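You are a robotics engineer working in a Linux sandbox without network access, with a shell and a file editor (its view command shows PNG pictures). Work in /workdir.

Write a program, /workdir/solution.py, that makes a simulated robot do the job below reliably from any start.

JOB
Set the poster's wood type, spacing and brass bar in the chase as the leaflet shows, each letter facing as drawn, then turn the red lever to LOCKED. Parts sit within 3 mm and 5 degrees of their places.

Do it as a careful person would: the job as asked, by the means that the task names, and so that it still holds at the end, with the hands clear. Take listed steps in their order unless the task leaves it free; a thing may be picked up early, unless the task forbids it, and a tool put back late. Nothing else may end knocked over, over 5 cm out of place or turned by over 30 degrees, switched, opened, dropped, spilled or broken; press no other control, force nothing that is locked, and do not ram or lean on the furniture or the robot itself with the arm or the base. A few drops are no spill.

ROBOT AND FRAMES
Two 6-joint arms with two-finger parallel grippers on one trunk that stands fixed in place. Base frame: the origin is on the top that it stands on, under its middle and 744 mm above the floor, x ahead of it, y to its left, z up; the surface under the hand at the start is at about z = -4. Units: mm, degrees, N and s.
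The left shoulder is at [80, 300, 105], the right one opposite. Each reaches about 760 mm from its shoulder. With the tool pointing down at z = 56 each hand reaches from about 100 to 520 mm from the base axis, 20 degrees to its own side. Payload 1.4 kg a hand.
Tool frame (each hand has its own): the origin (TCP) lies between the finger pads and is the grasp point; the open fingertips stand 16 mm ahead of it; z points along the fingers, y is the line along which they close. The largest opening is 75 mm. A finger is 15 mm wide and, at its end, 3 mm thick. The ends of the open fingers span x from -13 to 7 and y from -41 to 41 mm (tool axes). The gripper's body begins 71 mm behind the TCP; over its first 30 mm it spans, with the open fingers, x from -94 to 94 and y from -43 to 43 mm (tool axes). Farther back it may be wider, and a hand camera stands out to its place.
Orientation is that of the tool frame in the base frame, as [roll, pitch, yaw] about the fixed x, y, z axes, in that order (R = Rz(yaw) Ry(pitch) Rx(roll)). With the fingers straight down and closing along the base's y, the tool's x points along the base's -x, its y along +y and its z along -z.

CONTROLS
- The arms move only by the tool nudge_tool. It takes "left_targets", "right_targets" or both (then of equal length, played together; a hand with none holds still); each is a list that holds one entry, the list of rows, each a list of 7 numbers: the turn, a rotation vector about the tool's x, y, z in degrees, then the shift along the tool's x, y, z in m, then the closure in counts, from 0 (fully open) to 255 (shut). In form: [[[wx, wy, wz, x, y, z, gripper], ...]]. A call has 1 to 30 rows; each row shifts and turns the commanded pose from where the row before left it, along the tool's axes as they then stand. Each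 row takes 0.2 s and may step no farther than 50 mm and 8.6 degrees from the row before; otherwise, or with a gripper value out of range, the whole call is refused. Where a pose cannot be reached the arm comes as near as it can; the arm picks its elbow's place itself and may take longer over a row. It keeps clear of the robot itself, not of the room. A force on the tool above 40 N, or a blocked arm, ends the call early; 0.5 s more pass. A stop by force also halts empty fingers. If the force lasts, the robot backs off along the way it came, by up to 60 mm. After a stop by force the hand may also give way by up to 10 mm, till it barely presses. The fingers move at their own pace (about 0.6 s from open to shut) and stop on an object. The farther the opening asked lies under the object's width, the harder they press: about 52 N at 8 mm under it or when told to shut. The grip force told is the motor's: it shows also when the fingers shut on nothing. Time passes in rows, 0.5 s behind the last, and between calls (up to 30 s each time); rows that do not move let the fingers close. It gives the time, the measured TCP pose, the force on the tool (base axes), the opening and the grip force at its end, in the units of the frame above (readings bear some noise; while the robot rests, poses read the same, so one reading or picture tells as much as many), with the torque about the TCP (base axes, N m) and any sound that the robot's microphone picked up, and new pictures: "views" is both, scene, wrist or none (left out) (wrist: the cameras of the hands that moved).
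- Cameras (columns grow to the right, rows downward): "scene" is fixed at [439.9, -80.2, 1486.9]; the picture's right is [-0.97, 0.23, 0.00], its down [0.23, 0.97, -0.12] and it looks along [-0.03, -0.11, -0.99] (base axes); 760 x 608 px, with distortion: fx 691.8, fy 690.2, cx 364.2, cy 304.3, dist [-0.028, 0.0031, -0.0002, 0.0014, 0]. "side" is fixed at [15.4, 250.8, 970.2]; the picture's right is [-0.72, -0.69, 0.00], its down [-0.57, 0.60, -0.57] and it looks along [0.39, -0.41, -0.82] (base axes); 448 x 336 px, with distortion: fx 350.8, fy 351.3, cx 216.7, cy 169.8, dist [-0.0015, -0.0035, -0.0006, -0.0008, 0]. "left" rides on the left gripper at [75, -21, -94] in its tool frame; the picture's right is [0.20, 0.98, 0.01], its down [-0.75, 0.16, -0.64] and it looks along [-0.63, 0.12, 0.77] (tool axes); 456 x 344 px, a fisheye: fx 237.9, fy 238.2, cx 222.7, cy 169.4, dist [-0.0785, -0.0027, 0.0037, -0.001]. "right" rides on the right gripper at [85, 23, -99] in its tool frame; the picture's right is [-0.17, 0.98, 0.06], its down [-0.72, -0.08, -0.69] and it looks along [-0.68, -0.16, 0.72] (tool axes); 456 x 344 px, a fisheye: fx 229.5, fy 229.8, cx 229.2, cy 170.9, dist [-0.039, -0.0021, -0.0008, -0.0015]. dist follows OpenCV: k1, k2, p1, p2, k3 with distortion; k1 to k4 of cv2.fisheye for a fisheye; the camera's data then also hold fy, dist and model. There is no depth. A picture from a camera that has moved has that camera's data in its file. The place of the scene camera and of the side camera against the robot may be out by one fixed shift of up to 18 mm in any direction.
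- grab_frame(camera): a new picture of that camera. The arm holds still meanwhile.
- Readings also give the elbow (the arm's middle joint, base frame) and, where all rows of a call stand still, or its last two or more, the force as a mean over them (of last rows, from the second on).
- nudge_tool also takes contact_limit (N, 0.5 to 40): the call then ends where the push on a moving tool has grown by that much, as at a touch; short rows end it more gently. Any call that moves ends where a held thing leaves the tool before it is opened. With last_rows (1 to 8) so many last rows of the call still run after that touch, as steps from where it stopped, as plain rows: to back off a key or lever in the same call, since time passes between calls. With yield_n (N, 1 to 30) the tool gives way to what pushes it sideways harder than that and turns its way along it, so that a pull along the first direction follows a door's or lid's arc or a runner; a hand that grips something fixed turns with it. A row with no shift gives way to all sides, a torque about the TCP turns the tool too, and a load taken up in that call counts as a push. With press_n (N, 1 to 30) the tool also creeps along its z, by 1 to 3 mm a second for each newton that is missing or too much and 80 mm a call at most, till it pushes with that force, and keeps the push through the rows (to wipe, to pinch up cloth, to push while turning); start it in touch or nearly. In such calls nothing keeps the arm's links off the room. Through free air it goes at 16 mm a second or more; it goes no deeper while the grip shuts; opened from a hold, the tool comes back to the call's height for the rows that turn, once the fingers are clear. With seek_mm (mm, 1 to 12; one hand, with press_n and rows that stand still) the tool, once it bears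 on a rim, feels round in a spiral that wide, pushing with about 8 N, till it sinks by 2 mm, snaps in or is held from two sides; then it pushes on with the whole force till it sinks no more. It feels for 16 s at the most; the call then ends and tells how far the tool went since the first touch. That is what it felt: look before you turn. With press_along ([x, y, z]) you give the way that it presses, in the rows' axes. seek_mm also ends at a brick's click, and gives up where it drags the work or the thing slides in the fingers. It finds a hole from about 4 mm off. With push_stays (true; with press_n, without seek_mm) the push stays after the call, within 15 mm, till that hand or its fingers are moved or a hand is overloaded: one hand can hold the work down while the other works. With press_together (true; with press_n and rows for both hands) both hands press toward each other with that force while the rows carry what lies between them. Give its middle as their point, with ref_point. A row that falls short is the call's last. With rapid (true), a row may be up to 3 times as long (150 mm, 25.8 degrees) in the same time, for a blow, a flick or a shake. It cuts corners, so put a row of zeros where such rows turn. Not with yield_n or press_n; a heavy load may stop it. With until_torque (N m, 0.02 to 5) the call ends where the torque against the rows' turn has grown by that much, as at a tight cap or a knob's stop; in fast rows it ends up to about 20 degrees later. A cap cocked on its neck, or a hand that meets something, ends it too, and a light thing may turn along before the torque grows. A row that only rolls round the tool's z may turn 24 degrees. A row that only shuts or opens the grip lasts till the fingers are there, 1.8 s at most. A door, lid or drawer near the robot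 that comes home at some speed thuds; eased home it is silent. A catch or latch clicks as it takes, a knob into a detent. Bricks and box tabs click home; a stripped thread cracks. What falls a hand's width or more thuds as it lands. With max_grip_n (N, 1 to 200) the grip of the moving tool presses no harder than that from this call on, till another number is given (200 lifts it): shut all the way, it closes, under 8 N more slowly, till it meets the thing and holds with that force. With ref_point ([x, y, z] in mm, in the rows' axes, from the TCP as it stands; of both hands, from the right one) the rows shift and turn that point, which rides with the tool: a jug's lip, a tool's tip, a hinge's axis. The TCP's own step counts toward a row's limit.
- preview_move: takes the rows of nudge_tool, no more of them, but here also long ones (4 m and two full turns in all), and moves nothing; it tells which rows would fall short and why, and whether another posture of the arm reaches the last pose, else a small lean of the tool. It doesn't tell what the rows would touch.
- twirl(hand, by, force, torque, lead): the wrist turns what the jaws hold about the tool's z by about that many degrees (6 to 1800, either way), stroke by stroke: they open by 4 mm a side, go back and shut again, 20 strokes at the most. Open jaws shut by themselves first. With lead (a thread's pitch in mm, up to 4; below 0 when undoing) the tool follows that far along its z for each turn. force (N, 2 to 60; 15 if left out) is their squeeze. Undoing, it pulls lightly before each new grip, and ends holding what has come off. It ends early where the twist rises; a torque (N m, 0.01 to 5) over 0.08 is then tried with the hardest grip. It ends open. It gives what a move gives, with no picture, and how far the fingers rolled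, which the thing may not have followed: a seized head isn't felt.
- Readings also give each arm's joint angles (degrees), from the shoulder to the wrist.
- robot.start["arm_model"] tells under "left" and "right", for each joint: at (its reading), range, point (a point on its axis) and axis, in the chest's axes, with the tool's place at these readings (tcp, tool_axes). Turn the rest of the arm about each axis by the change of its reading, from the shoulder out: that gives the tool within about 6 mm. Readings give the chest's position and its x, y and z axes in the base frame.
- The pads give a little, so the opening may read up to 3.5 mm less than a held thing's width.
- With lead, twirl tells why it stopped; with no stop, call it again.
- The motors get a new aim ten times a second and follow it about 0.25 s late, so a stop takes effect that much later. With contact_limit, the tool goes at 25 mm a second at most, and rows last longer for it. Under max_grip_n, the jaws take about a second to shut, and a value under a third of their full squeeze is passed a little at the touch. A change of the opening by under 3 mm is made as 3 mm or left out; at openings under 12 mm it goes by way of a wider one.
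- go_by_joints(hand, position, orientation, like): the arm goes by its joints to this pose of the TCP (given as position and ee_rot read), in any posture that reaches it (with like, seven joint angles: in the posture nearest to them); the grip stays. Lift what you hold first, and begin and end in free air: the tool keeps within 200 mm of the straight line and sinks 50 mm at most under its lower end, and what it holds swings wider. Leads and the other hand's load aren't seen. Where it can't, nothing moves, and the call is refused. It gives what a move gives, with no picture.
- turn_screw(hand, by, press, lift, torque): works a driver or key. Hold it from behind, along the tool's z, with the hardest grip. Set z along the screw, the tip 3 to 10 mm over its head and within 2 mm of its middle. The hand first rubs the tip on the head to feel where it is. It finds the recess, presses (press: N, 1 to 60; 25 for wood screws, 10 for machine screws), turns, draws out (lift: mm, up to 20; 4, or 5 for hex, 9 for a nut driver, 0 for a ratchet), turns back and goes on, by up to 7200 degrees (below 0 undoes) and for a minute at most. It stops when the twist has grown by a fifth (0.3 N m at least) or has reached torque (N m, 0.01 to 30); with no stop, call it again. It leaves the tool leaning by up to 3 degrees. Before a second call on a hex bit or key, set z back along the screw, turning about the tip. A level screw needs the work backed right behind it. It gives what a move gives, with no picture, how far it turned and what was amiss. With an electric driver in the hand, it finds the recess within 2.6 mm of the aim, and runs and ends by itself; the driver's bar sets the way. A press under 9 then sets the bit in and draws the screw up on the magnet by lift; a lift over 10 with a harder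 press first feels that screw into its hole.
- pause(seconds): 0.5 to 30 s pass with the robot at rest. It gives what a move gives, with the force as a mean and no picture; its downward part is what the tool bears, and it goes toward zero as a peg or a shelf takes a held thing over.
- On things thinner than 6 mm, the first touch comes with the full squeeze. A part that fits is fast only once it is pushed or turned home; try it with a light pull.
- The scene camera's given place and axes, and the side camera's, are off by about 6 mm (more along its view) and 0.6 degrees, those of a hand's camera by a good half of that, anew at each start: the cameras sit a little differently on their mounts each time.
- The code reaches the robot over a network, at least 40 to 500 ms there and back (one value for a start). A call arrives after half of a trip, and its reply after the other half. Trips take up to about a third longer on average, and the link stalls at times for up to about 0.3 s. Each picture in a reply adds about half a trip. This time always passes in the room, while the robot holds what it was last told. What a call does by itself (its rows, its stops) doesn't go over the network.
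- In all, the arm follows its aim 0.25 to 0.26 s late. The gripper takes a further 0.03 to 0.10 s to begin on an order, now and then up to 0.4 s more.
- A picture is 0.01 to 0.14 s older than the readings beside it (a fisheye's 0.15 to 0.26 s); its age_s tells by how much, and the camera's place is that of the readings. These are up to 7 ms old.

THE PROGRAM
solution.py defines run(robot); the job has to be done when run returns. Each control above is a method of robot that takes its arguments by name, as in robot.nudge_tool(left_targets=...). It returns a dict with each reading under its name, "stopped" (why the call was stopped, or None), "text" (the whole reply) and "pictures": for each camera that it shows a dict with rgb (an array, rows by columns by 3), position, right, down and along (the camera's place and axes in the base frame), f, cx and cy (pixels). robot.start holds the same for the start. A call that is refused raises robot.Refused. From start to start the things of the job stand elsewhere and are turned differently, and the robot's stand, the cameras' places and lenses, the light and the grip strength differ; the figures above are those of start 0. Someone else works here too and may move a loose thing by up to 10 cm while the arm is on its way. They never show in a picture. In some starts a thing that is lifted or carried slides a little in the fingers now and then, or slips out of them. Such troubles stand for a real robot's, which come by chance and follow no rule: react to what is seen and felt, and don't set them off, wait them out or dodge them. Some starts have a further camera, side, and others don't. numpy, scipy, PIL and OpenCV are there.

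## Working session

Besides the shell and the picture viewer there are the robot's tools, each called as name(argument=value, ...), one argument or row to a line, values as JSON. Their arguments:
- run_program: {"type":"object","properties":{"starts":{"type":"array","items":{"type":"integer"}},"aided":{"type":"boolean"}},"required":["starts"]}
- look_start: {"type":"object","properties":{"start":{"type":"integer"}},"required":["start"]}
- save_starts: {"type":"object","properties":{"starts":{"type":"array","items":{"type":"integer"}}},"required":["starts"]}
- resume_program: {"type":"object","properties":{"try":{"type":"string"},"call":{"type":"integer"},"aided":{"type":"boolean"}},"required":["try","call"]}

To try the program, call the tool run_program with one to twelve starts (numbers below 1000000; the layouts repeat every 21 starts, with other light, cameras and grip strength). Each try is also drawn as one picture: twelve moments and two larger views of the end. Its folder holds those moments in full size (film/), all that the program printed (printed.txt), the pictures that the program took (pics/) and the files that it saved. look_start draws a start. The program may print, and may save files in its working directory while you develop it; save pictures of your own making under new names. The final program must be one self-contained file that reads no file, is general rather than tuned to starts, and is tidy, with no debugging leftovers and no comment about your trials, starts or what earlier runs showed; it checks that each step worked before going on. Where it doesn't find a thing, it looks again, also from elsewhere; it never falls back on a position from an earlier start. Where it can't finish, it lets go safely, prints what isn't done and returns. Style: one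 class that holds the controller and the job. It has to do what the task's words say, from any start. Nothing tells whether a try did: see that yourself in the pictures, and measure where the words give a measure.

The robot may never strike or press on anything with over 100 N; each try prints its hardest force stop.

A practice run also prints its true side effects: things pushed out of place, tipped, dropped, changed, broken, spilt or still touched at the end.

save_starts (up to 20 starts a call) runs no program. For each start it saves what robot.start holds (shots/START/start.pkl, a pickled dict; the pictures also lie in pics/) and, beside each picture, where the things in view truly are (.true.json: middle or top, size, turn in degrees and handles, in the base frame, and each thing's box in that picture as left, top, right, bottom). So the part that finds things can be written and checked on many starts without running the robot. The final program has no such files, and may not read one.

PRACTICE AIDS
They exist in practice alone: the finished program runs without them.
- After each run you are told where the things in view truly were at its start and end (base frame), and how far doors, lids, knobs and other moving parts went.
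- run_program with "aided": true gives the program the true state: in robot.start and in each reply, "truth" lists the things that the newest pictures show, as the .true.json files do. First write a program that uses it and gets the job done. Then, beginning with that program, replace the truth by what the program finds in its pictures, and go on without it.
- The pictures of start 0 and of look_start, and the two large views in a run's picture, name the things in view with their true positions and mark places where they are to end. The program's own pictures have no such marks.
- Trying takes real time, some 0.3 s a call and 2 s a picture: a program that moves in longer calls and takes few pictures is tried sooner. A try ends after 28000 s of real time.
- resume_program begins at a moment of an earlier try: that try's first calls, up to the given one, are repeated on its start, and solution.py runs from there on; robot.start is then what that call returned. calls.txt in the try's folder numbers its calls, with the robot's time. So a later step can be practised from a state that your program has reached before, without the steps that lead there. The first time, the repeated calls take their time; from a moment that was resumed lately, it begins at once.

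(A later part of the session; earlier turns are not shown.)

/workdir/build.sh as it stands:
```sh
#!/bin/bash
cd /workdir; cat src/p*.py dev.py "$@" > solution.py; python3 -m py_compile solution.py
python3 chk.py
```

```bash
cd /workdir && cat src/p4_parts.py; cat dev.py; cat sm.py lg.sh
```

```text
# ------------------------------------------------------- parts in pictures


def make_view(picture, pose, scale, doubt):
    """A picture with its camera's pose; doubt is how far heights in it may be out."""
    rgb = picture['rgb'].astype(np.float32)
    grid = np.stack(np.meshgrid(np.arange(rgb.shape[1]), np.arange(rgb.shape[0])), -1)
    rim = (norm(grid - (picture['cx'], picture['cy']), axis=-1) > 0.96 * picture['f']) & (picture['model'] == 'fisheye')
    return Record(lens=picture, pose=pose, scale=scale, doubt=doubt, rgb=rgb, gray=rgb.mean(2), hidden=rim,
                  rays=rays(picture, grid), close=picture['model'] == 'fisheye')


def level(view, table):
    """Makes the view's colours relative to the bare table, which is the lighter half of the given pixels."""
    colours = view.rgb[table]
    low, high = np.percentile(colours.sum(1), (55, 90))
    rgb = view.rgb / np.median(colours[(colours.sum(1) >= low) & (colours.sum(1) <= high)], 0)
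    small = cv2.resize(rgb, None, fx=0.25, fy=0.25, interpolation=cv2.INTER_AREA)
    free = cv2.resize(view.hidden.astype(np.float32), small.shape[1::-1], interpolation=cv2.INTER_AREA) == 0
    white = np.ones_like(small)
    for tolerance, dimmest, width in ((0.15, 0.55, 12), (0.09, 0.7, 6), (0.06, 0.8, 4)):
        light, warmth, tint = np.moveaxis(small / white @ TONES, -1, 0)
        bare = free & (np.hypot(warmth, tint) < tolerance) & (light > dimmest) & (light < 2 - dimmest)
        white = (blur(small * bare[..., None], width) + 0.01 * white) / (blur(bare, width)[..., None] + 0.01)
    view.gray, view.image = rgb.mean(2), rgb / cv2.resize(white, rgb.shape[1::-1])


@functools.lru_cache(maxsize=None)
def faces(kind, sides):
    """A part's faces from back to front: labels 1 to 3 by their axis, 4 and 5 for the flank and face of the glyph."""
    low, high = -HALF[kind], HALF[kind] - [0, 0, RELIEF * (kind in GLYPH)]
    body = []
    for axis in np.flatnonzero(sides):
        corners = np.roll(at_height(CORNERS, sides[axis]), axis + 1, axis=1)
        body.append((int(axis) + 1, [dense(np.where(corners > 0, high, low), 12 if kind in STRIPS else 3)]))
    glyph = [(label, [dense(at_height(ring, high[2] + RELIEF * rise), 2) for ring in GLYPH[kind]])
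             for label, rise in ((4, 0), (4, 0.5), (5, 1)) if kind in GLYPH]
    ordered = body + glyph if sides[2] > 0 else glyph + body
    ends = iter(np.cumsum([len(ring) for _, rings in ordered for ring in rings]))
    spans = [(label, [np.s_[end - len(ring):end] for ring, end in zip(rings, ends)]) for label, rings in ordered]
    return np.vstack([ring for _, rings in ordered for ring in rings]), spans


def render(kind, eye, to_pixels, shape, fine):
    """The share of each pixel that each of a part's five kinds of face covers."""
    points, spans = faces(kind, tuple(np.sign(eye) * (np.abs(eye) > HALF[kind])))
    uv = np.round(((np.clip(to_pixels(points), -3000, 3000) + 0.5) * fine - 0.5) * 16).astype(np.int32)
    labels = np.zeros((shape[0] * fine, shape[1] * fine), np.uint8)
    for label, rings in spans:
        cv2.fillPoly(labels, [uv[ring] for ring in rings], label, shift=4)
    labels = cv2.erode(labels, None) if fine > 2 else labels
    return np.stack([cv2.resize(cv2.compare(labels, k, cv2.CMP_EQ), shape[::-1], interpolation=cv2.INTER_AREA)
                     for k in range(1, 6)], -1).astype(np.float32) / 255


def usual_colours(kind, pose, gleam=1):
    light = 0.55 + (gleam - 0.55) * np.abs(pose[2, [0, 1, 2, 2, 2]])
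    return np.minimum(np.array([COLOUR[kind]] * 3 + [INK] * 2) * light[:, None], GLARE).astype(np.float32)


def tones_for(view, kind):
    """Steel differs from the table by little more than its cool hue, above all from far overhead."""
    weights = (1, 1, 1) if kind not in SPACERS else (1.3, 1.8, 0.7) if view.close else (0.7, 2.5, 0.7)
    return TONES * np.array(weights, np.float32)


def draw(view, kind, pose, softness):
    """The part as it would look there, in the colours that suit the picture best."""
    T = rescaled(inv(view.pose) @ pose, 1 / view.scale)
    uv = project(view.lens, dense(box_corners((T, HALF[kind])), 4))
    pad = 7 + 4 * softness
    low, high = np.clip([uv.min(0) - pad, uv.max(0) + pad], 0, view.gray.shape[::-1]).astype(int)
    if (high - low).min() < 8:
        return None
    crop = np.s_[low[1]:high[1], low[0]:high[0]]
    seen, free = view.image[crop], ~view.hidden[crop]
    cover = blur(render(kind, inv(T)[:3, 3], lambda P: project(view.lens, apply(T, P)) - low, free.shape, 4), 0.8)
    body = cover.sum(2)
    use = free & (blur(body, 0.7 + softness) > 0.02)
    if (body * free).sum() < 15:
        return None
    outside = ((blur(body, 0.7) < 0.03) & free) + np.float32(1e-6)
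    ground = blur(seen * outside[..., None], 2.5) / blur(outside, 2.5)[..., None]
    A, y = cover[use], (seen - (1 - body)[..., None] * ground)[use]
    weight, usual = np.ones((len(A), 1), np.float32), usual_colours(kind, pose)
    for _ in range(2):
        colours = np.linalg.solve(A.T @ (A * weight) + 0.5 * np.eye(5), A.T @ (y * weight) + 0.5 * usual)
        weight = 1 / (1 + ((A @ colours - y) ** 2).sum(1, keepdims=True) / 0.15 ** 2)
    drawn = cover @ colours.astype(np.float32) + (1 - body)[..., None] * ground
    return Record(T=T, low=low, seen=seen, drawn=drawn, use=use, free=free, cover=cover, body=body, ground=ground,
                  colours=colours, usual=usual)


def fit_part(view, kind, guess, sigma, steps=(2, 1.5, 1, 0.7, 0.7, 0.7)):
    """Refines a part's pose on the picture; sigma is the doubt in the guess, in the part's axes."""
    x, prior, half = np.zeros(6), np.diag(1 / np.square(sigma)), HALF[kind]
    pose, tones = guess, tones_for(view, kind) if kind in SPACERS else np.eye(3)
    for softness in steps:
        d = draw(view, kind, pose, softness)
        if d is None:
            return None
        error = blur((d.drawn - d.seen) @ tones * d.free[..., None], softness)[d.use]
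        down, right = np.gradient(blur(d.drawn @ tones, softness), axis=(0, 1))
        eye = inv(d.T)[:3, 3]
        ray = rays(view.lens, np.argwhere(d.use)[:, ::-1] + d.low) @ d.T[:3, :3] + 1e-9
        a, b = (-half - eye) / ray, (half - eye) / ray
        depth = np.minimum(np.minimum(a, b).max(1), np.maximum(a, b).min(1))
        flow = pose_jacobian(view.lens, d.T, np.clip(eye + ray * depth[:, None], -half, half))[1]
        J = -(right[d.use][:, :, None] * flow[:, None, 0] + down[d.use][:, :, None] * flow[:, None, 1]).reshape(-1, 6)
        square = (error ** 2).sum(1)
        weight = np.repeat(1 / (np.median(square) + square / 9 + 1e-5), 3) / (4 + 12 * softness ** 2)
        x -= np.linalg.solve(J.T @ (J * weight[:, None]) + prior, J.T @ (weight * error.ravel()) + prior @ x)
        pose = guess @ twist(np.r_[x[:3] * view.scale, x[3:]])
    return rate(view, kind, pose)


def rate(view, kind, pose):
    """How much of the picture the part explains (gain), and what share it leaves unexplained (misfit)."""
    d = draw(view, kind, pose, 0)
    if d is None:
        return None
    lights = np.arange(0.5, 2.4 if kind == 'bar' else 1.7, 0.02)
    lit = np.minimum(d.usual * lights[:, None, None], GLARE if kind == 'bar' else 2)
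    best = norm(lit - d.colours, axis=2).argmin(0)
    light, colours = lights[best], (0.3 * d.colours + 0.7 * lit[best, range(5)]).astype(np.float32)
    shade = np.clip(d.ground.mean(2, keepdims=True), 0.75, 1.1)
    drawn = d.cover @ colours + (1 - d.body)[..., None] * shade
    tones = tones_for(view, kind)
    bare, left = ((blur((d.seen - other) * d.free[..., None], 0.8)[d.use] @ tones) ** 2 for other in (shade, drawn))
    return Record(kind=kind, pose=pose, gain=bare.sum() - 3 * left.sum(), misfit=left.sum() / bare.sum(),
                  hue_misfit=left[:, 1].sum() / bare[:, 1].sum(), shown=(d.body * d.free).sum() / d.body.sum(),
                  light=light[np.abs(pose[2, :3]).argmax()], d=d)


def guesses(view, spot, reach, kinds):
    """For each kind and way round, the pose on the table that best matches the picture round the spot."""
    step, found = 1.8 * view.scale, []
    eye = view.pose[:3, 3]
    free = (~view.hidden).astype(np.float32)
    image = blur(view.image - 1, max(0.3, 0.4 * step * view.lens['f'] / norm(eye - spot)))
    for kind in kinds:
        half, tones = HALF[kind] * view.scale, tones_for(view, kind)
        top = spot[2] + 2 * half[2]
        n = int(norm(half[:2]) / step + 2 * half[2] * min(norm((eye - spot)[:2]) / (eye[2] - spot[2]), 1) / step) + 2
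        m = int((reach + half[0] * (kind in STRIPS)) / step)
        grid = spot[:2] + step * np.stack(np.meshgrid(*[np.arange(-n - m, n + m + 1)] * 2), -1)
        uv = pixels(view, at_height(grid, top))
        seen, weight = sample(image, uv) @ tones, sample(free, uv)[..., None]
        layers = np.dstack([seen, np.ones_like(weight), (seen ** 2).sum(2)]) * weight

        def flatten(points):
            way = apply(pose, points * view.scale) - eye
            return (eye[:2] + way[:, :2] * ((top - eye[2]) / way[:, 2:]) - spot[:2]) / step + n

        best = []
        for yaw in range(0, 180 if kind in EITHER_WAY else 360, 4 if kind in STRIPS else 12):
            pose = shift(*spot) @ shift(z=half[2]) @ turn(z=yaw * DEG)
            cover = blur(render(kind, apply(inv(pose), eye) / view.scale, flatten, (2 * n + 1,) * 2, 2), 0.7)
            body, gains = cover.sum(2), []
            for gleam in GLEAMS.get(kind, (1,)):
                drawn = cover @ (usual_colours(kind, pose, gleam) - 1) - (0.4 * blur(body, 3) * (1 - body))[..., None]
                drawn = drawn @ tones
                pattern = np.dstack([4 * drawn, -2 * (drawn ** 2).sum(2), -body])
                gains.append(cv2.matchTemplate(layers, pattern, cv2.TM_CCORR))
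            _, gain, _, (column, row) = cv2.minMaxLoc(np.max(gains, 0))
            best.append((gain, kind, shift(*(grid[row + n, column + n] - spot[:2])) @ pose))
        peaks = maximum_filter1d([gain for gain, _, _ in best], 5, mode='wrap')
        found += [guess for guess, peak in zip(best, peaks) if guess[0] == peak]
    return sorted(found, key=lambda g: -g[0])


def identify(view, spot, reach, kinds):
    """The best fitting parts round a spot on the table, best first."""
    rough = guesses(view, spot, reach, kinds)
    rough = [g for g in rough[:8] if g[0] > rough[0][0] - 0.3 * abs(rough[0][0])]
    fits = [fit_part(view, kind, pose, (6, 6, view.doubt, 0.01, 0.01, 0.2)) for _, kind, pose in rough]
    return sorted(filter(None, fits), key=lambda fit: -fit.gain)


def box_outline(view, box):
    """Mask of the pixels whose rays meet a box, and how far off they meet it."""
    pose, half = box
    depth = np.full(view.gray.shape, np.inf, np.float32)
    uv = pixels(view, dense(box_corners(box)[[0, 1, 2, 3, 0, 4, 5, 6, 7, 4]], 8))
    low, high = np.clip([uv.min(0) - 2, uv.max(0) + 3], 0, depth.shape[::-1]).astype(int)
    crop = np.s_[low[1]:high[1], low[0]:high[0]]
    T = inv(pose) @ view.pose
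    ray = view.rays[crop] @ T[:3, :3].T + 1e-9
    a, b = (-half - T[:3, 3]) / ray, (half - T[:3, 3]) / ray
    near, far = np.minimum(a, b).max(-1), np.maximum(a, b).min(-1)
    depth[crop] = np.where((near < far) & (far > 0), near, np.inf)
    return np.isfinite(depth), depth


def screened(view, others, own=None):
    """The view with other things hidden, except where they lie behind the box own."""
    mine = np.inf if own is None else box_outline(view, own)[1]
    covered = np.zeros_like(view.hidden)
    for box in others:
        covered |= box_outline(view, box)[1] < mine
    return Record(**{**vars(view), 'hidden': view.hidden | grow(covered, 1)})


def plausible(fit):
    return (fit is not None and fit.shown > 0.3 and fit.misfit < 0.3 and fit.hue_misfit < 0.5
            and (fit.light > 0.62 or fit.kind not in SPACERS))


def find_parts(view, region, floor):
    """The parts that lie on the plane z = floor within a region of the picture."""
    light, warmth, _ = np.moveaxis(blur(view.image, 2) @ TONES, -1, 0)
    parts = []
    for strength, kinds in ((warmth / 0.12, (*GLYPH, *STRIPS)), (-warmth / 0.06 * (light > 0.45), SPACERS)):
        strength = strength * (region & ~grow(view.hidden, 3))
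        for _ in range(40):
            _, peak, _, seed = cv2.minMaxLoc(strength)
            if peak < 1:
                break
            spot = on_plane(view, seed, floor + 12)
            strength[grow(box_outline(view, (shift(*spot), 12))[0], 1)] = 0
            fits = identify(view, at_height(spot[:2], floor), 28, kinds)
            if DEBUG: DEBUG.append((seed, peak, fits))
            if fits and plausible(fits[0]):
                fits[0].rivals = {fit.kind for fit in fits if fit.gain > 0.8 * fits[0].gain}
                parts.append(fits[0])
                view = screened(view, [(fits[0].pose, HALF[fits[0].kind] * view.scale)])
                strength[grow(view.hidden, 3)] = 0
    return parts




# ===================== development hooks (not part of the final program)
import pickle, time, traceback
DEBUG = None; T0 = time.time()
np.set_printoptions(suppress=True, linewidth=200, precision=2)
LOG = open('log.txt', 'w'); VIEWS = []; CALLS = []
def say(*a): print(len(CALLS), *a, file=LOG, flush=True)
def P(T): return '(%.1f %.1f %.1f y%.1f t%.1f)' % (*T[:3, 3], yaw_of(T) / DEG, np.arccos(min(abs(T[2, 2]), 1)) / DEG)
class Tap:
    def __init__(s, r): s.r = r; s.start = r.start; s.Refused = r.Refused; s.t = 0
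    def __getattr__(s, n):
        def f(**k):
            if time.time() - T0 > 3000: raise SystemError('dev time limit')
            t = time.time(); out = getattr(s.r, n)(**k); s.t += time.time() - t
            CALLS.append((n, k, out)); return out
        return f
def snapshot(s):
    return pickle.dumps({k: v for k, v in vars(s).items() if k not in ('robot', 'reading')})
_fe = fit_edges
def fit_edges(view, camera, edges, sigma, reaches):
    f = _fe(view, camera, edges, sigma, reaches); d = between(camera, f.pose)
    say('   edges', edges.__name__, f.hits, '%.2f' % f.share, d[:3], d[3:] / DEG); return f
class Dev(Typesetter):
    def send(s, arm, poses, views='none'):
        g = arm.goal
        try: super().send(arm, poses, views)
        finally: say('      mv', arm.hand[0], len(poses), 'T' if s.touching else '', P(s.tool(arm)), s.tool(arm)[:3, 3] - s.posture(arm, g)[0][:3, 3], 'dq', (arm.q - g) / DEG, 'bias [] e%.0f' % (arm.q[2] / DEG), 'w', arm.width, s.reading[arm.hand + '_ft_force'], s.reading['stopped'] or '', *[l for l in s.reading['text'].split('\n') if not l.startswith(('left_', 'right_', 'chest', 't:', 'left joints', 'right joints', 'truth'))]); s.touching = True
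    touching = True
    def follow(s, arm, path, touching=False):
        s.touching = touching; super().follow(arm, path, touching)
    def look(s, arm):
        v = super().look(arm); VIEWS.append((len(CALLS), arm.hand, snapshot(s))); say('  look', len(VIEWS) - 1, arm.hand); return v
    def overhead(s, pose):
        v = super().overhead(pose); VIEWS.append((len(CALLS), 'scene', snapshot(s))); say('  look', len(VIEWS) - 1, 'scene'); return v
    def calibrate(s, arm, d):
        super().calibrate(arm, d); say('  cal', arm.hand, len(arm.sightings), arm.errors[:3], arm.errors[3:] / DEG, '%.4f' % s.scale)
    def take_in(s, view, *a, **k):
        old = list(s.loose); r = super().take_in(view, *a, **k)
        say('  take_in', len(s.loose), 'gone', *[p.kind + P(p.pose) for p in old if not any(p is o for o in s.loose)], 'new', *[p.kind + P(p.pose) for p in s.loose if not any(p is o for o in old)]); return r
    def refit(s, view, part):
        f = super().refit(view, part); say('   refit', part.kind, F(f, part.pose)); return f
    def inspect(s, arm, view, part):
        super().inspect(arm, view, part); say(' INSPECT', part.kind, P(part.pose), 'fix', s.tool(arm)[:3, 3] - (inv(arm.fix) @ s.tool(arm))[:3, 3])
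    def plan(s, part, slot=None):
        t = time.time(); r = super().plan(part, slot)
        say('PLAN', part.kind, P(part.pose), r and (r[0].hand, r[1].side, r[1].skew, r[1].tilt, '%.1f' % r[1].cost, r[1].seat[:3, 3], r[2] is not None and P(r[2])), '%.1fs' % (time.time() - t), 't', s.reading['t']); return r
    def sight_load(s, arm, view):
        seat = arm.load.seat
        try: return super().sight_load(arm, view)
        finally: say(' LOAD', arm.load.kind, F(LAST[0], s.tool(arm) @ seat), 'w %.1f' % (arm.width - arm.load.width))
    def let_go(s, arm, rest, *a):
        d = between(rest, s.tool(arm) @ arm.load.seat); say(' DOWN', arm.load.kind, d[:3], d[3:] / DEG); super().let_go(arm, rest, *a)
    def push(s, slot, *a):
        s.felt = None; super().push(slot, *a); say(' PUSHED', slot.kind, '%.1f' % (s.felt[0] - slot.pose[0, 3] + s.box(slot.part)[1][1] + 2), 'z %.1f' % s.felt[2])
    def line(s, arm, tool, **k):
        super().line(arm, tool, **k)
        if k.get('force') is not None: s.felt = apply(s.tool(arm), PAD); s.felt[2] -= apply(tool, PAD)[2]
def F(f, T):
    if f is None: return 'none'
    d = between(T, f.pose); return '%s %s mis %.2f hue %.2f shown %.2f %s' % (d[:3], d[3:] / DEG, f.misfit, f.hue_misfit, f.shown, 'ok' if plausible(f) else 'BAD')
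_fp, LAST = fit_part, [None]
def fit_part(*a, **k):
    LAST[0] = _fp(*a, **k); return LAST[0]
def run(robot):
    t = time.time(); tap = Tap(robot); d = Dev(tap)
    try: job(d)
    except Exception: say(traceback.format_exc()); print(traceback.format_exc()[-600:])
    say('time %.0f in calls %.0f sim %s' % (time.time() - t, tap.t, d.reading['t']))
    for n, k, out in CALLS:
        for p in out.get('pictures', {}).values(): p['rgb'] = cv2.imencode('.png', p['rgb'])[1]
    pickle.dump((robot.start, CALLS, VIEWS), open('log.pkl', 'wb'))
def job(d): d.run()
import sys,glob,re
for r in sorted(glob.glob('/workdir/runs/'+sys.argv[1]+'*')):
    try: L=open(r+'/log.txt').read().split('\n')
    except: continue
    print('==',r[14:],L[-2],'| picks',sum(' LOAD' in l for l in L),'reloc',sum('PLAN' in l and 'False)' not in l for l in L))
    last=''
    for l in L:
        if 'PLAN' in l: last=re.sub(r'array\(.*?\), ','',l.split('PLAN')[1])[:90]
        if 'TROUBLE' in l or 'Error' in l: print('  ',l[:150],'<',last)
#!/bin/bash
# lg.sh run_start from to : compact log
awk -v a=$2 -v b=$3 '$1>=a && $1<=b' runs/${1/_/_start}/log.txt | sed -E 's/ dq \[[^]]*\] bias \[[^]]*\]//; s/ +/ /g; s/\[ /[/g' | cut -c1-${4:-150}
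```

```bash
cd /workdir && ./build.sh
```

```text
find_parts undefined {'DEBUG'}
turn_lever undefined {'say'}
work undefined {'say'}
```

run_program(
  starts=[21,22,3,4,5,6,7,8,10],
)

```text
start 21: the program ran to its end; ended at 602 s after 321 calls; force stops 0; side effects: none; picture: runs/015_start21/film.png
truly, at the start (base frame, mm): poster letter p middle [569.0, -585.0, 8.0], turned -178.0 degrees; poster letter r middle [349.0, 126.0, 8.0], turned -49.0 degrees; poster letter i middle [199.0, -48.0, 8.0], turned 46.0 degrees; poster letter n middle [587.0, -511.0, 8.0], turned -57.0 degrees; poster letter t middle [326.0, -387.0, 8.0], turned 172.0 degrees; narrow spacing block middle [466.0, 90.0, 4.0], turned 88.0 degrees; reglet strip middle [376.0, -614.0, 4.0], turned -130.0 degrees; poster letter f middle [301.0, 171.0, 8.0], turned 124.0 degrees; poster letter a middle [303.0, -45.0, 8.0], turned -178.0 degrees; poster letter i middle [141.0, -281.0, 8.0], turned -63.0 degrees; poster letter r middle [128.0, -483.0, 8.0], turned 111.0 degrees; wide spacing block middle [126.0, -18.0, 4.0], turned 0.0 degrees; reglet strip middle [380.0, -496.0, 4.0], turned 178.0 degrees; poster letter m middle [264.0, -391.0, 8.0], turned -76.0 degrees; poster letter a middle [220.0, -712.0, 8.0], turned 159.0 degrees; poster letter y middle [222.0, 56.0, 8.0], turned -136.0 degrees
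truly, at the end (base frame, mm): poster letter p middle [463.0, -295.0, 14.0], turned -84.0 degrees; poster letter r middle [349.0, 126.0, 8.0], turned -49.0 degrees; poster letter i middle [457.0, -240.0, 14.0], turned -84.0 degrees; poster letter n middle [455.0, -214.0, 14.0], turned 96.0 degrees; poster letter t middle [451.0, -181.0, 14.0], turned -84.0 degrees; narrow spacing block middle [448.0, -155.0, 9.0], turned -84.0 degrees; reglet strip middle [376.0, -614.0, 4.0], turned -130.0 degrees; poster letter f middle [391.0, -304.0, 14.0], turned -84.0 degrees; poster letter a middle [386.0, -272.0, 14.0], turned -84.0 degrees; poster letter i middle [141.0, -281.0, 8.0], turned -63.0 degrees; poster letter r middle [460.0, -264.0, 14.0], turned -84.0 degrees; wide spacing block middle [126.0, -18.0, 4.0], turned 0.0 degrees; reglet strip middle [426.0, -231.0, 9.0], turned -84.0 degrees; poster letter m middle [264.0, -391.0, 8.0], turned -76.0 degrees; poster letter a middle [220.0, -712.0, 8.0], turned 159.0 degrees; poster letter y middle [222.0, 56.0, 8.0], turned -136.0 degrees
Stopped: the I cannot be taken. Not set: F, A, I, R, wide, reglet, 9, narrow, Y, A, M, bar. The lever is not locked.

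start 22: the program ran to its end; ended at 1014 s after 515 calls; force stops 0; side effects: none; picture: runs/015_start22/film.png
truly, at the start (base frame, mm): poster letter p middle [390.0, -94.0, 2.0], turned -100.0 degrees; poster letter r middle [336.0, 200.0, 2.0], turned -78.0 degrees; poster letter i middle [455.0, -106.0, 2.0], turned -17.0 degrees; poster letter n middle [426.0, -559.0, 2.0], turned -166.0 degrees; poster letter t middle [226.0, 179.0, 2.0], turned 156.0 degrees; narrow spacing block middle [37.0, -127.0, -2.0], turned 74.0 degrees; reglet strip middle [337.0, 129.0, -2.0], turned 18.0 degrees; poster letter f middle [294.0, -486.0, 2.0], turned -144.0 degrees; poster letter a middle [192.0, 63.0, 2.0], turned 22.0 degrees; poster letter i middle [122.0, -379.0, 2.0], turned -128.0 degrees; poster letter r middle [323.0, -416.0, 2.0], turned -86.0 degrees; wide spacing block middle [221.0, -669.0, -2.0], turned 135.0 degrees; reglet strip middle [246.0, -589.0, -2.0], turned -4.0 degrees; poster letter m middle [412.0, -441.0, 2.0], turned -65.0 degrees; poster letter a middle [420.0, -379.0, 2.0], turned -87.0 degrees; poster letter y middle [332.0, -43.0, 2.0], turned -29.0 degrees
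truly, at the end (base frame, mm): poster letter p middle [384.0, -286.0, 7.0], turned -89.0 degrees; poster letter r middle [384.0, -258.0, 7.0], turned -89.0 degrees; poster letter i middle [384.0, -236.0, 7.0], turned 91.0 degrees; poster letter n middle [383.0, -212.0, 7.0], turned 91.0 degrees; poster letter t middle [383.0, -182.0, 7.0], turned -89.0 degrees; narrow spacing block middle [383.0, -158.0, 3.0], turned -89.0 degrees; reglet strip middle [356.0, -225.0, 3.0], turned -89.0 degrees; poster letter f middle [318.0, -289.0, 7.0], turned -89.0 degrees; poster letter a middle [192.0, 63.0, 2.0], turned 22.0 degrees; poster letter i middle [318.0, -236.0, 7.0], turned 91.0 degrees; poster letter r middle [319.0, -213.0, 7.0], turned -89.0 degrees; wide spacing block middle [221.0, -669.0, -2.0], turned 135.0 degrees; reglet strip middle [246.0, -589.0, -2.0], turned -4.0 degrees; poster letter m middle [412.0, -441.0, 2.0], turned -65.0 degrees; poster letter a middle [318.0, -260.0, 7.0], turned -89.0 degrees; poster letter y middle [332.0, -43.0, 2.0], turned -29.0 degrees
Stopped: the wide cannot be taken. Not set: F, A, I, R, wide, reglet, 9, narrow, Y, A, M, bar. The lever is not locked.

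start 3: the program ran to its end; ended at 1205 s after 755 calls; force stops 0; side effects: none; picture: runs/015_start3/film.png
truly, at the start (base frame, mm): poster letter p middle [327.0, 50.0, 10.0], turned -123.0 degrees; poster letter r middle [245.0, -391.0, 10.0], turned -173.0 degrees; poster letter i middle [347.0, -24.0, 10.0], turned 101.0 degrees; poster letter n middle [394.0, -682.0, 10.0], turned 35.0 degrees; poster letter t middle [314.0, 172.0, 10.0], turned -19.0 degrees; narrow spacing block middle [86.0, -495.0, 5.0], turned -48.0 degrees; reglet strip middle [227.0, -16.0, 5.0], turned 102.0 degrees; poster letter f middle [160.0, -150.0, 10.0], turned -73.0 degrees; poster letter a middle [384.0, -592.0, 10.0], turned -46.0 degrees; poster letter i middle [203.0, -554.0, 10.0], turned -33.0 degrees; poster letter r middle [343.0, -496.0, 10.0], turned -100.0 degrees; wide spacing block middle [431.0, 43.0, 5.0], turned 160.0 degrees; reglet strip middle [447.0, -494.0, 5.0], turned 90.0 degrees; poster letter m middle [378.0, -389.0, 10.0], turned -119.0 degrees; poster letter a middle [410.0, 137.0, 10.0], turned -151.0 degrees; poster letter y middle [103.0, 57.0, 10.0], turned 163.0 degrees
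truly, at the end (base frame, mm): poster letter p middle [467.0, -261.0, 15.0], turned -83.0 degrees; poster letter r middle [464.0, -231.0, 15.0], turned -83.0 degrees; poster letter i middle [461.0, -207.0, 15.0], turned -83.0 degrees; poster letter n middle [458.0, -182.0, 15.0], turned -83.0 degrees; poster letter t middle [454.0, -149.0, 15.0], turned -83.0 degrees; narrow spacing block middle [339.0, -164.0, 10.0], turned -83.0 degrees; reglet strip middle [431.0, -198.0, 10.0], turned -83.0 degrees; poster letter f middle [409.0, -269.0, 15.0], turned -83.0 degrees; poster letter a middle [346.0, -226.0, 15.0], turned -83.0 degrees; poster letter i middle [403.0, -212.0, 15.0], turned 97.0 degrees; poster letter r middle [400.0, -189.0, 15.0], turned -83.0 degrees; wide spacing block middle [395.0, -148.0, 10.0], turned -83.0 degrees; reglet strip middle [373.0, -205.0, 10.0], turned -83.0 degrees; poster letter m middle [350.0, -267.0, 15.0], turned -83.0 degrees; poster letter a middle [406.0, -238.0, 15.0], turned -83.0 degrees; poster letter y middle [342.0, -190.0, 15.0], turned -83.0 degrees

start 4: the program ran to its end; ended at 1028 s after 947 calls; force stops 0; side effects: none; picture: runs/015_start4/film.png
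truly, at the start (base frame, mm): poster letter p middle [184.0, -107.0, 2.0], turned 44.0 degrees; poster letter r middle [120.0, -447.0, 2.0], turned 87.0 degrees; poster letter i middle [151.0, 105.0, 2.0], turned -137.0 degrees; poster letter n middle [301.0, -719.0, 2.0], turned -141.0 degrees; poster letter t middle [372.0, 59.0, 2.0], turned -180.0 degrees; narrow spacing block middle [164.0, -518.0, -2.0], turned -164.0 degrees; reglet strip middle [450.0, -62.0, -2.0], turned -98.0 degrees; poster letter f middle [117.0, -217.0, 2.0], turned -23.0 degrees; poster letter a middle [240.0, -461.0, 2.0], turned 80.0 degrees; poster letter i middle [367.0, 169.0, 2.0], turned -130.0 degrees; poster letter r middle [275.0, -110.0, 2.0], turned 44.0 degrees; wide spacing block middle [132.0, -598.0, -2.0], turned 34.0 degrees; reglet strip middle [353.0, -492.0, -2.0], turned 3.0 degrees; poster letter m middle [348.0, -436.0, 2.0], turned 16.0 degrees; poster letter a middle [127.0, -364.0, 2.0], turned 22.0 degrees; poster letter y middle [260.0, -396.0, 2.0], turned -80.0 degrees
truly, at the end (base frame, mm): poster letter p middle [411.0, -320.0, 7.0], turned -89.0 degrees; poster letter r middle [358.0, -251.0, 7.0], turned -89.0 degrees; poster letter i middle [410.0, -272.0, 7.0], turned 91.0 degrees; poster letter n middle [410.0, -249.0, 7.0], turned 91.0 degrees; poster letter t middle [409.0, -220.0, 7.0], turned -89.0 degrees; narrow spacing block middle [408.0, -199.0, 3.0], turned 91.0 degrees; reglet strip middle [332.0, -264.0, 3.0], turned 91.0 degrees; poster letter f middle [360.0, -323.0, 7.0], turned -89.0 degrees; poster letter a middle [359.0, -296.0, 7.0], turned -89.0 degrees; poster letter i middle [359.0, -272.0, 7.0], turned 91.0 degrees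; poster letter r middle [411.0, -293.0, 7.0], turned -89.0 degrees; wide spacing block middle [357.0, -215.0, 3.0], turned -89.0 degrees; reglet strip middle [384.0, -263.0, 3.0], turned -89.0 degrees; poster letter m middle [348.0, -436.0, 2.0], turned 16.0 degrees; poster letter a middle [127.0, -364.0, 2.0], turned 22.0 degrees; poster letter y middle [298.0, -248.0, 7.0], turned -88.0 degrees
Stopped: the A cannot be taken. Not set: 9, narrow, Y, A, M, bar. The lever is not locked.

start 5: the program ran to its end; ended at 1955 s after 1104 calls; force stops 0; side effects: none; picture: runs/015_start5/film.png
truly, at the start (base frame, mm): poster letter p middle [96.0, -7.0, 11.0], turned 169.0 degrees; poster letter r middle [491.0, -328.0, 11.0], turned 8.0 degrees; poster letter i middle [396.0, -188.0, 11.0], turned -10.0 degrees; poster letter n middle [326.0, -281.0, 11.0], turned 63.0 degrees; poster letter t middle [267.0, -251.0, 11.0], turned 164.0 degrees; narrow spacing block middle [333.0, -196.0, 7.0], turned -168.0 degrees; reglet strip middle [267.0, -496.0, 7.0], turned -61.0 degrees; poster letter f middle [370.0, 145.0, 11.0], turned 136.0 degrees; poster letter a middle [397.0, -325.0, 11.0], turned -65.0 degrees; poster letter i middle [184.0, 66.0, 11.0], turned 150.0 degrees; poster letter r middle [220.0, 246.0, 11.0], turned 46.0 degrees; wide spacing block middle [210.0, 168.0, 7.0], turned 178.0 degrees; reglet strip middle [340.0, -479.0, 7.0], turned 96.0 degrees; poster letter m middle [314.0, -339.0, 11.0], turned 47.0 degrees; poster letter a middle [191.0, 332.0, 11.0], turned -161.0 degrees; poster letter y middle [37.0, 132.0, 11.0], turned -148.0 degrees
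truly, at the end (base frame, mm): poster letter p middle [423.0, -99.0, 16.0], turned -79.0 degrees; poster letter r middle [357.0, -37.0, 16.0], turned -79.0 degrees; poster letter i middle [414.0, -50.0, 16.0], turned 101.0 degrees; poster letter n middle [409.0, -27.0, 16.0], turned 101.0 degrees; poster letter t middle [404.0, 3.0, 16.0], turned -79.0 degrees; narrow spacing block middle [400.0, 26.0, 12.0], turned -79.0 degrees; reglet strip middle [333.0, -54.0, 12.0], turned 101.0 degrees; poster letter f middle [370.0, -110.0, 16.0], turned -79.0 degrees; poster letter a middle [365.0, -82.0, 16.0], turned -79.0 degrees; poster letter i middle [361.0, -58.0, 16.0], turned 101.0 degrees; poster letter r middle [418.0, -71.0, 16.0], turned -79.0 degrees; wide spacing block middle [350.0, 1.0, 12.0], turned 101.0 degrees; reglet strip middle [385.0, -44.0, 12.0], turned -79.0 degrees; poster letter m middle [316.0, -111.0, 16.0], turned -79.0 degrees; poster letter a middle [309.0, -74.0, 16.0], turned -79.0 degrees; poster letter y middle [303.0, -42.0, 16.0], turned -79.0 degrees

start 6: the program ran to its end; ended at 779 s after 839 calls; force stops 0; side effects: none; picture: runs/015_start6/film.png
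truly, at the start (base frame, mm): poster letter p middle [100.0, 172.0, 10.0], turned 147.0 degrees; poster letter r middle [273.0, 59.0, 10.0], turned 38.0 degrees; poster letter i middle [210.0, -317.0, 10.0], turned -29.0 degrees; poster letter n middle [258.0, -555.0, 10.0], turned 43.0 degrees; poster letter t middle [103.0, 98.0, 10.0], turned 53.0 degrees; narrow spacing block middle [123.0, -123.0, 5.0], turned -176.0 degrees; reglet strip middle [423.0, 98.0, 5.0], turned -87.0 degrees; poster letter f middle [359.0, -310.0, 10.0], turned -79.0 degrees; poster letter a middle [402.0, 233.0, 10.0], turned 170.0 degrees; poster letter i middle [94.0, -67.0, 10.0], turned -56.0 degrees; poster letter r middle [296.0, -386.0, 10.0], turned 150.0 degrees; wide spacing block middle [203.0, 245.0, 5.0], turned -108.0 degrees; reglet strip middle [144.0, -571.0, 5.0], turned -86.0 degrees; poster letter m middle [155.0, -297.0, 10.0], turned -3.0 degrees; poster letter a middle [318.0, -522.0, 10.0], turned 148.0 degrees; poster letter y middle [345.0, 4.0, 10.0], turned 88.0 degrees
truly, at the end (base frame, mm): poster letter p middle [422.0, -229.0, 15.0], turned -91.0 degrees; poster letter r middle [423.0, -198.0, 15.0], turned -91.0 degrees; poster letter i middle [423.0, -174.0, 15.0], turned 89.0 degrees; poster letter n middle [424.0, -147.0, 15.0], turned -91.0 degrees; poster letter t middle [424.0, -114.0, 15.0], turned -91.0 degrees; narrow spacing block middle [425.0, -89.0, 11.0], turned -91.0 degrees; reglet strip middle [394.0, -161.0, 11.0], turned 89.0 degrees; poster letter f middle [351.0, -229.0, 15.0], turned -91.0 degrees; poster letter a middle [402.0, 233.0, 10.0], turned 170.0 degrees; poster letter i middle [352.0, -171.0, 15.0], turned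 -91.0 degrees; poster letter r middle [353.0, -147.0, 15.0], turned -91.0 degrees; wide spacing block middle [203.0, 245.0, 5.0], turned -108.0 degrees; reglet strip middle [144.0, -571.0, 5.0], turned -86.0 degrees; poster letter m middle [155.0, -297.0, 10.0], turned -3.0 degrees; poster letter a middle [351.0, -198.0, 15.0], turned -91.0 degrees; poster letter y middle [345.0, 4.0, 10.0], turned 88.0 degrees
Stopped: the wide cannot be taken. Not set: F, A, I, R, wide, reglet, 9, narrow, Y, A, M, bar. The lever is not locked.

start 7: the program ran to its end; ended at 1307 s after 683 calls; force stops 0; side effects: none; picture: runs/015_start7/film.png
truly, at the start (base frame, mm): poster letter p middle [141.0, -169.0, 12.0], turned 53.0 degrees; poster letter r middle [184.0, -22.0, 12.0], turned 50.0 degrees; poster letter i middle [615.0, -470.0, 12.0], turned -123.0 degrees; poster letter n middle [425.0, 39.0, 12.0], turned 159.0 degrees; poster letter t middle [132.0, -631.0, 12.0], turned 69.0 degrees; narrow spacing block middle [394.0, -507.0, 7.0], turned 98.0 degrees; reglet strip middle [121.0, 144.0, 7.0], turned 89.0 degrees; poster letter f middle [356.0, 26.0, 12.0], turned -111.0 degrees; poster letter a middle [203.0, -461.0, 12.0], turned 95.0 degrees; poster letter i middle [244.0, -92.0, 12.0], turned 55.0 degrees; poster letter r middle [274.0, -614.0, 12.0], turned 65.0 degrees; wide spacing block middle [207.0, -390.0, 7.0], turned -35.0 degrees; reglet strip middle [290.0, -439.0, 7.0], turned 114.0 degrees; poster letter m middle [504.0, -538.0, 12.0], turned 33.0 degrees; poster letter a middle [365.0, 131.0, 12.0], turned -10.0 degrees; poster letter y middle [386.0, -43.0, 12.0], turned -147.0 degrees
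truly, at the end (base frame, mm): poster letter p middle [441.0, -279.0, 17.0], turned -81.0 degrees; poster letter r middle [436.0, -250.0, 17.0], turned -81.0 degrees; poster letter i middle [376.0, -235.0, 17.0], turned 99.0 degrees; poster letter n middle [428.0, -203.0, 17.0], turned -81.0 degrees; poster letter t middle [423.0, -171.0, 17.0], turned -81.0 degrees; narrow spacing block middle [312.0, -192.0, 13.0], turned 99.0 degrees; reglet strip middle [347.0, -230.0, 13.0], turned -81.0 degrees; poster letter f middle [385.0, -290.0, 17.0], turned -81.0 degrees; poster letter a middle [381.0, -260.0, 17.0], turned -81.0 degrees; poster letter i middle [432.0, -227.0, 17.0], turned -81.0 degrees; poster letter r middle [373.0, -212.0, 17.0], turned -81.0 degrees; wide spacing block middle [366.0, -173.0, 13.0], turned 99.0 degrees; reglet strip middle [403.0, -221.0, 13.0], turned -81.0 degrees; poster letter m middle [328.0, -291.0, 17.0], turned -81.0 degrees; poster letter a middle [322.0, -252.0, 17.0], turned -81.0 degrees; poster letter y middle [316.0, -217.0, 17.0], turned -81.0 degrees

start 8: the program ran to its end; ended at 1355 s after 843 calls; force stops 0; side effects: none; picture: runs/015_start8/film.png
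truly, at the start (base frame, mm): poster letter p middle [307.0, 252.0, 6.0], turned 27.0 degrees; poster letter r middle [214.0, -129.0, 6.0], turned -139.0 degrees; poster letter i middle [459.0, -114.0, 6.0], turned -78.0 degrees; poster letter n middle [87.0, 31.0, 6.0], turned 16.0 degrees; poster letter t middle [145.0, 232.0, 6.0], turned 120.0 degrees; narrow spacing block middle [172.0, -17.0, 2.0], turned 50.0 degrees; reglet strip middle [396.0, 321.0, 2.0], turned 154.0 degrees; poster letter f middle [484.0, 120.0, 6.0], turned -5.0 degrees; poster letter a middle [127.0, -181.0, 6.0], turned 157.0 degrees; poster letter i middle [167.0, 134.0, 6.0], turned 35.0 degrees; poster letter r middle [259.0, 382.0, 6.0], turned 34.0 degrees; wide spacing block middle [387.0, 454.0, 2.0], turned 117.0 degrees; reglet strip middle [222.0, -373.0, 2.0], turned -175.0 degrees; poster letter m middle [212.0, -215.0, 6.0], turned 154.0 degrees; poster letter a middle [379.0, -68.0, 6.0], turned -35.0 degrees; poster letter y middle [278.0, -114.0, 6.0], turned -17.0 degrees
truly, at the end (base frame, mm): poster letter p middle [414.0, 48.0, 10.0], turned -92.0 degrees; poster letter r middle [415.0, 75.0, 10.0], turned -92.0 degrees; poster letter i middle [364.0, 98.0, 10.0], turned -92.0 degrees; poster letter n middle [416.0, 118.0, 10.0], turned 88.0 degrees; poster letter t middle [417.0, 147.0, 10.0], turned -92.0 degrees; narrow spacing block middle [418.0, 169.0, 6.0], turned -92.0 degrees; reglet strip middle [390.0, 107.0, 6.0], turned -92.0 degrees; poster letter f middle [363.0, 47.0, 10.0], turned -92.0 degrees; poster letter a middle [312.0, 93.0, 10.0], turned -92.0 degrees; poster letter i middle [416.0, 96.0, 10.0], turned -92.0 degrees; poster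 letter r middle [365.0, 119.0, 10.0], turned -92.0 degrees; wide spacing block middle [366.0, 156.0, 6.0], turned -92.0 degrees; reglet strip middle [338.0, 107.0, 6.0], turned -92.0 degrees; poster letter m middle [311.0, 57.0, 10.0], turned -92.0 degrees; poster letter a middle [363.0, 74.0, 10.0], turned -92.0 degrees; poster letter y middle [313.0, 125.0, 10.0], turned -92.0 degrees

start 10: the program ran to its end; ended at 413 s after 173 calls; force stops 0; side effects: none; picture: runs/015_start10/film.png
truly, at the start (base frame, mm): poster letter p middle [325.0, -252.0, 5.0], turned -179.0 degrees; poster letter r middle [392.0, 475.0, 5.0], turned -51.0 degrees; poster letter i middle [391.0, -55.0, 5.0], turned 111.0 degrees; poster letter n middle [143.0, 276.0, 5.0], turned -123.0 degrees; poster letter t middle [270.0, 500.0, 5.0], turned -144.0 degrees; narrow spacing block middle [320.0, -40.0, 1.0], turned -180.0 degrees; reglet strip middle [197.0, -91.0, 1.0], turned 114.0 degrees; poster letter f middle [461.0, 586.0, 5.0], turned -49.0 degrees; poster letter a middle [373.0, -121.0, 5.0], turned -163.0 degrees; poster letter i middle [494.0, 324.0, 5.0], turned -3.0 degrees; poster letter r middle [296.0, 378.0, 5.0], turned -140.0 degrees; wide spacing block middle [432.0, 62.0, 1.0], turned 141.0 degrees; reglet strip middle [85.0, 100.0, 1.0], turned 1.0 degrees; poster letter m middle [138.0, -130.0, 5.0], turned 138.0 degrees; poster letter a middle [366.0, 397.0, 5.0], turned 106.0 degrees; poster letter y middle [79.0, -76.0, 5.0], turned -27.0 degrees
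truly, at the end (base frame, mm): poster letter p middle [325.0, -252.0, 5.0], turned -179.0 degrees; poster letter r middle [392.0, 475.0, 5.0], turned -51.0 degrees; poster letter i middle [391.0, -55.0, 5.0], turned 111.0 degrees; poster letter n middle [131.0, 291.0, 5.0], turned -148.0 degrees; poster letter t middle [402.0, 252.0, 10.0], turned -95.0 degrees; narrow spacing block middle [320.0, -40.0, 1.0], turned -180.0 degrees; reglet strip middle [197.0, -91.0, 1.0], turned 114.0 degrees; poster letter f middle [461.0, 586.0, 5.0], turned -49.0 degrees; poster letter a middle [373.0, -121.0, 5.0], turned -163.0 degrees; poster letter i middle [494.0, 324.0, 5.0], turned -3.0 degrees; poster letter r middle [296.0, 378.0, 5.0], turned -140.0 degrees; wide spacing block middle [432.0, 62.0, 1.0], turned 141.0 degrees; reglet strip middle [85.0, 100.0, 1.0], turned 1.0 degrees; poster letter m middle [138.0, -130.0, 5.0], turned 138.0 degrees; poster letter a middle [366.0, 397.0, 5.0], turned 106.0 degrees; poster letter y middle [79.0, -76.0, 5.0], turned -27.0 degrees
Stopped: the N cannot be taken. Not set: narrow, T, N, I, R, P, reglet, F, A, I, R, wide, reglet, 9, narrow, Y, A, M, bar. The lever is not locked.
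```

```bash
cd /workdir && python3 sm.py 015
```

```text
== 015_start10 173 time 521 in calls 211 sim 413.0 | picks 2 reloc 5
   61 TROUBLE the narrow is not where it was <  narrow (28.0 -251.7 2.0 y6.5 t0.1) ('left', 0, 0, 0, '0.0', False) 0.3s t 139.7
   65 TROUBLE the narrow is not where it was <  narrow (-87.6 363.7 2.0 y93.3 t0.2) ('left', 0, 0, 0, '0.0', False) 0.1s t 180.7
   75 TROUBLE the narrow is not where it was <  narrow (27.8 -251.5 2.0 y6.8 t0.1) ('left', 0, 0, 0, '0.0', False) 0.2s t 192.7
   79 TROUBLE the narrow is not where it was <  narrow (-87.9 363.8 2.0 y93.3 t0.2) ('left', 0, 0, 0, '0.0', False) 0.1s t 233.6
   89 TROUBLE the narrow is not where it was <  narrow (27.9 -251.6 2.0 y7.4 t0.1) ('left', 0, 0, 0, '0.0', False) 0.2s t 245.7
   157 TROUBLE the N does not lie as it seemed to <  N (-177.5 69.4 6.2 y61.8 t0.0) ('left', 0, 0, -20, '6.1', False) 1.2s t 379.6
   159 TROUBLE the N cannot be taken <  N (-190.5 61.2 6.2 y36.5 t0.0) None 1.2s t 384.9
   164 TROUBLE the left arm fell short <  N (-190.5 61.2 6.2 y36.5 t0.0) None 0.9s t 390.8
   166 TROUBLE the N cannot be taken <  N (-190.5 61.2 6.2 y36.5 t0.0) None 2.1s t 396.8
   168 TROUBLE the N cannot be taken <  N (-190.5 61.2 6.2 y36.5 t0.0) None 0.7s t 402.4
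== 015_start21 321 time 623 in calls 369 sim 602.0 | picks 10 reloc 9
   124 TROUBLE the N does not lie as it seemed to <  N (143.2 -278.3 6.6 y116.4 t0.0) ('right', 2, 0, 20, '2.8', False) 0.3s t 270.3
   310 TROUBLE the I cannot be taken <  I (-215.2 -20.8 6.6 y111.9 t0.5) None 0.6s t 562.0
   311 TROUBLE the I cannot be taken <  I (-215.2 -20.8 6.6 y111.9 t0.5) None 0.6s t 567.1
   312 TROUBLE the I cannot be taken <  I (-215.2 -20.8 6.6 y111.9 t0.5) None 0.7s t 571.8
   313 TROUBLE the I cannot be taken <  I (-215.2 -20.8 6.6 y111.9 t0.5) None 1.2s t 576.7
   314 TROUBLE the I cannot be taken <  I (-215.2 -20.8 6.6 y111.9 t0.5) None 0.6s t 581.5
   315 TROUBLE the I cannot be taken <  I (-215.2 -20.8 6.6 y111.9 t0.5) None 0.6s t 586.1
== 015_start22 515 time 1051 in calls 595 sim 1014.1 | picks 14 reloc 5
   70 TROUBLE the narrow is not where it was <  narrow (-251.2 101.6 1.9 y72.9 t0.1) ('right', 0, 0, 10, '1.0', False) 13.3s t 123.9
   328 TROUBLE the A does not lie as it seemed to <  A (29.9 -189.7 6.0 y-88.1 t0.5) ('right', 0, 0, 0, '0.0', False) 0.3s t 631.6
   409 TROUBLE the wide is not where it was <  wide (-74.3 -438.9 1.9 y135.2 t0.4) ('right', 2, 0, 0, '0.0', False) 0.1s t 752.9
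   418 TROUBLE the wide does not lie as it seemed to <  wide (-74.3 -439.0 1.9 y134.9 t0.2) ('right', 2, 0, 0, '0.0', False) 0.1s t 773.9
   462 TROUBLE the wide is not where it was <  wide (-76.2 -432.6 1.9 y46.6 t2.8) ('right', 0, 0, 0, '0.0', False) 0.5s t 876.5
   472 TROUBLE the wide does not lie as it seemed to <  wide (-74.3 -439.0 1.9 y135.1 t0.2) ('right', 2, 0, 0, '0.0', False) 0.2s t 896.7
   509 TROUBLE the wide cannot be taken <  wide (-211.0 -92.8 1.9 y89.7 t0.2) None 0.8s t 994.5
   510 TROUBLE the wide cannot be taken <  wide (-211.0 -92.8 1.9 y89.7 t0.2) None 0.8s t 1001.4
== 015_start3 755 time 1152 in calls 890 sim 1204.9 | picks 23 reloc 4
   487 TROUBLE the left arm fell short <  9 (-219.1 21.6 6.5 y-64.0 t0.0) ('left', 0, 0, 20, '2.8', False) 4.3s t 858.4
   682 TROUBLE the bar does not lie as it seemed to <  bar (-81.3 -482.4 2.1 y105.0 t0.3) ('right', 2, 0, 10, '1.5', False) 0.1s t 1098.7
== 015_start4 947 time 1017 in calls 684 sim 1028.0 | picks 17 reloc 9
   121 TROUBLE the I is not where it was <  I (-161.7 371.3 5.7 y41.3 t0.6) ('right', 0, 0, 0, '0.0', False) 0.5s t 247.1
   325 TROUBLE the right arm fell short <  F (-204.1 52.9 5.7 y-24.4 t0.0) None 9.7s t 544.5
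   682 TROUBLE the A cannot be taken <  A (-197.2 -94.8 5.7 y20.0 t0.3) None 1.5s t 974.3
   734 TROUBLE the A cannot be taken <  A (-197.2 -94.8 5.7 y20.0 t0.3) None 1.9s t 982.0
   786 TROUBLE the A cannot be taken <  A (-197.2 -94.8 5.7 y20.0 t0.3) None 1.5s t 989.7
   838 TROUBLE the A cannot be taken <  A (-197.2 -94.8 5.7 y20.0 t0.3) None 1.5s t 997.7
   890 TROUBLE the A cannot be taken <  A (-197.2 -94.8 5.7 y20.0 t0.3) None 2.0s t 1005.7
   942 TROUBLE the A cannot be taken <  A (-197.2 -94.8 5.7 y20.0 t0.3) None 1.7s t 1013.8
== 015_start5 1104 time 1773 in calls 1264 sim 1954.8 | picks 29 reloc 5
   432 TROUBLE the wide is not where it was <  wide (-78.6 226.8 1.9 y171.0 t0.1) ('left', 2, 0, 0, '0.0', False) 0.3s t 871.6
   441 TROUBLE the wide is not where it was <  wide (-78.6 226.8 1.9 y172.1 t0.0) ('left', 2, 0, 0, '0.0', False) 0.3s t 930.7
   450 TROUBLE the wide does not lie as it seemed to <  wide (-78.5 226.7 1.9 y170.9 t0.1) ('left', 2, 0, 0, '0.0', False) 0.5s t 989.6
   902 TROUBLE the M does not lie as it seemed to <  M (-53.5 -15.4 11.3 y-134.4 t0.5) ('right', 2, 0, 36, '10.3', False) 1.4s t 1578.8
   913 TROUBLE the M has slid too far in the fingers <  M (-34.7 -286.7 6.0 y39.7 t0.6) ('right', 0, 0, 0, '0.9', False) 0.1s t 1587.8
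   937 TROUBLE the M does not go down <  M (-1.1 -175.4 6.0 y-0.1 t0.0) ('right', 0, 0, -10, '1.0', False) 0.5s t 1623.5
   963 TROUBLE the M does not go down <  M (-0.3 -175.0 6.0 y0.0 t0.0) ('right', 0, 0, -10, '1.0', False) 0.5s t 1668.8
== 015_start6 839 time 798 in calls 510 sim 779.0 | picks 12 reloc 7
   268 TROUBLE the reglet does not lie as it seemed to <  reglet (-75.9 175.2 2.1 y29.8 t0.0) ('right', 0, 0, 0, '0.0', False) 0.3s t 476.6
   477 TROUBLE the wide is not where it was <  wide (-126.7 398.2 2.1 y73.1 t0.7) ('left', 0, 0, 20, '2.8', False) 9.8s t 698.8
   551 TROUBLE the wide cannot be taken <  wide (-245.6 -59.0 2.1 y1.4 t0.1) None 5.3s t 723.5
   622 TROUBLE the wide cannot be taken <  wide (-245.6 -59.0 2.1 y1.4 t0.1) None 3.0s t 723.5
   693 TROUBLE the wide cannot be taken <  wide (-245.6 -59.0 2.1 y1.4 t0.1) None 2.8s t 723.5
   764 TROUBLE the wide cannot be taken <  wide (-245.6 -59.0 2.1 y1.4 t0.1) None 2.3s t 723.5
   835 TROUBLE the wide cannot be taken <  wide (-245.6 -59.0 2.1 y1.4 t0.1) None 2.3s t 723.5
== 015_start7 683 time 1245 in calls 978 sim 1307.3 | picks 21 reloc 3
== 015_start8 843 time 1222 in calls 954 sim 1354.7 | picks 22 reloc 1
   757 TROUBLE the bar does not go down <  bar (82.9 -336.0 1.8 y125.0 t1.0) ('right', 0, 0, 0, '0.9', False) 0.1s t 1169.8
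```

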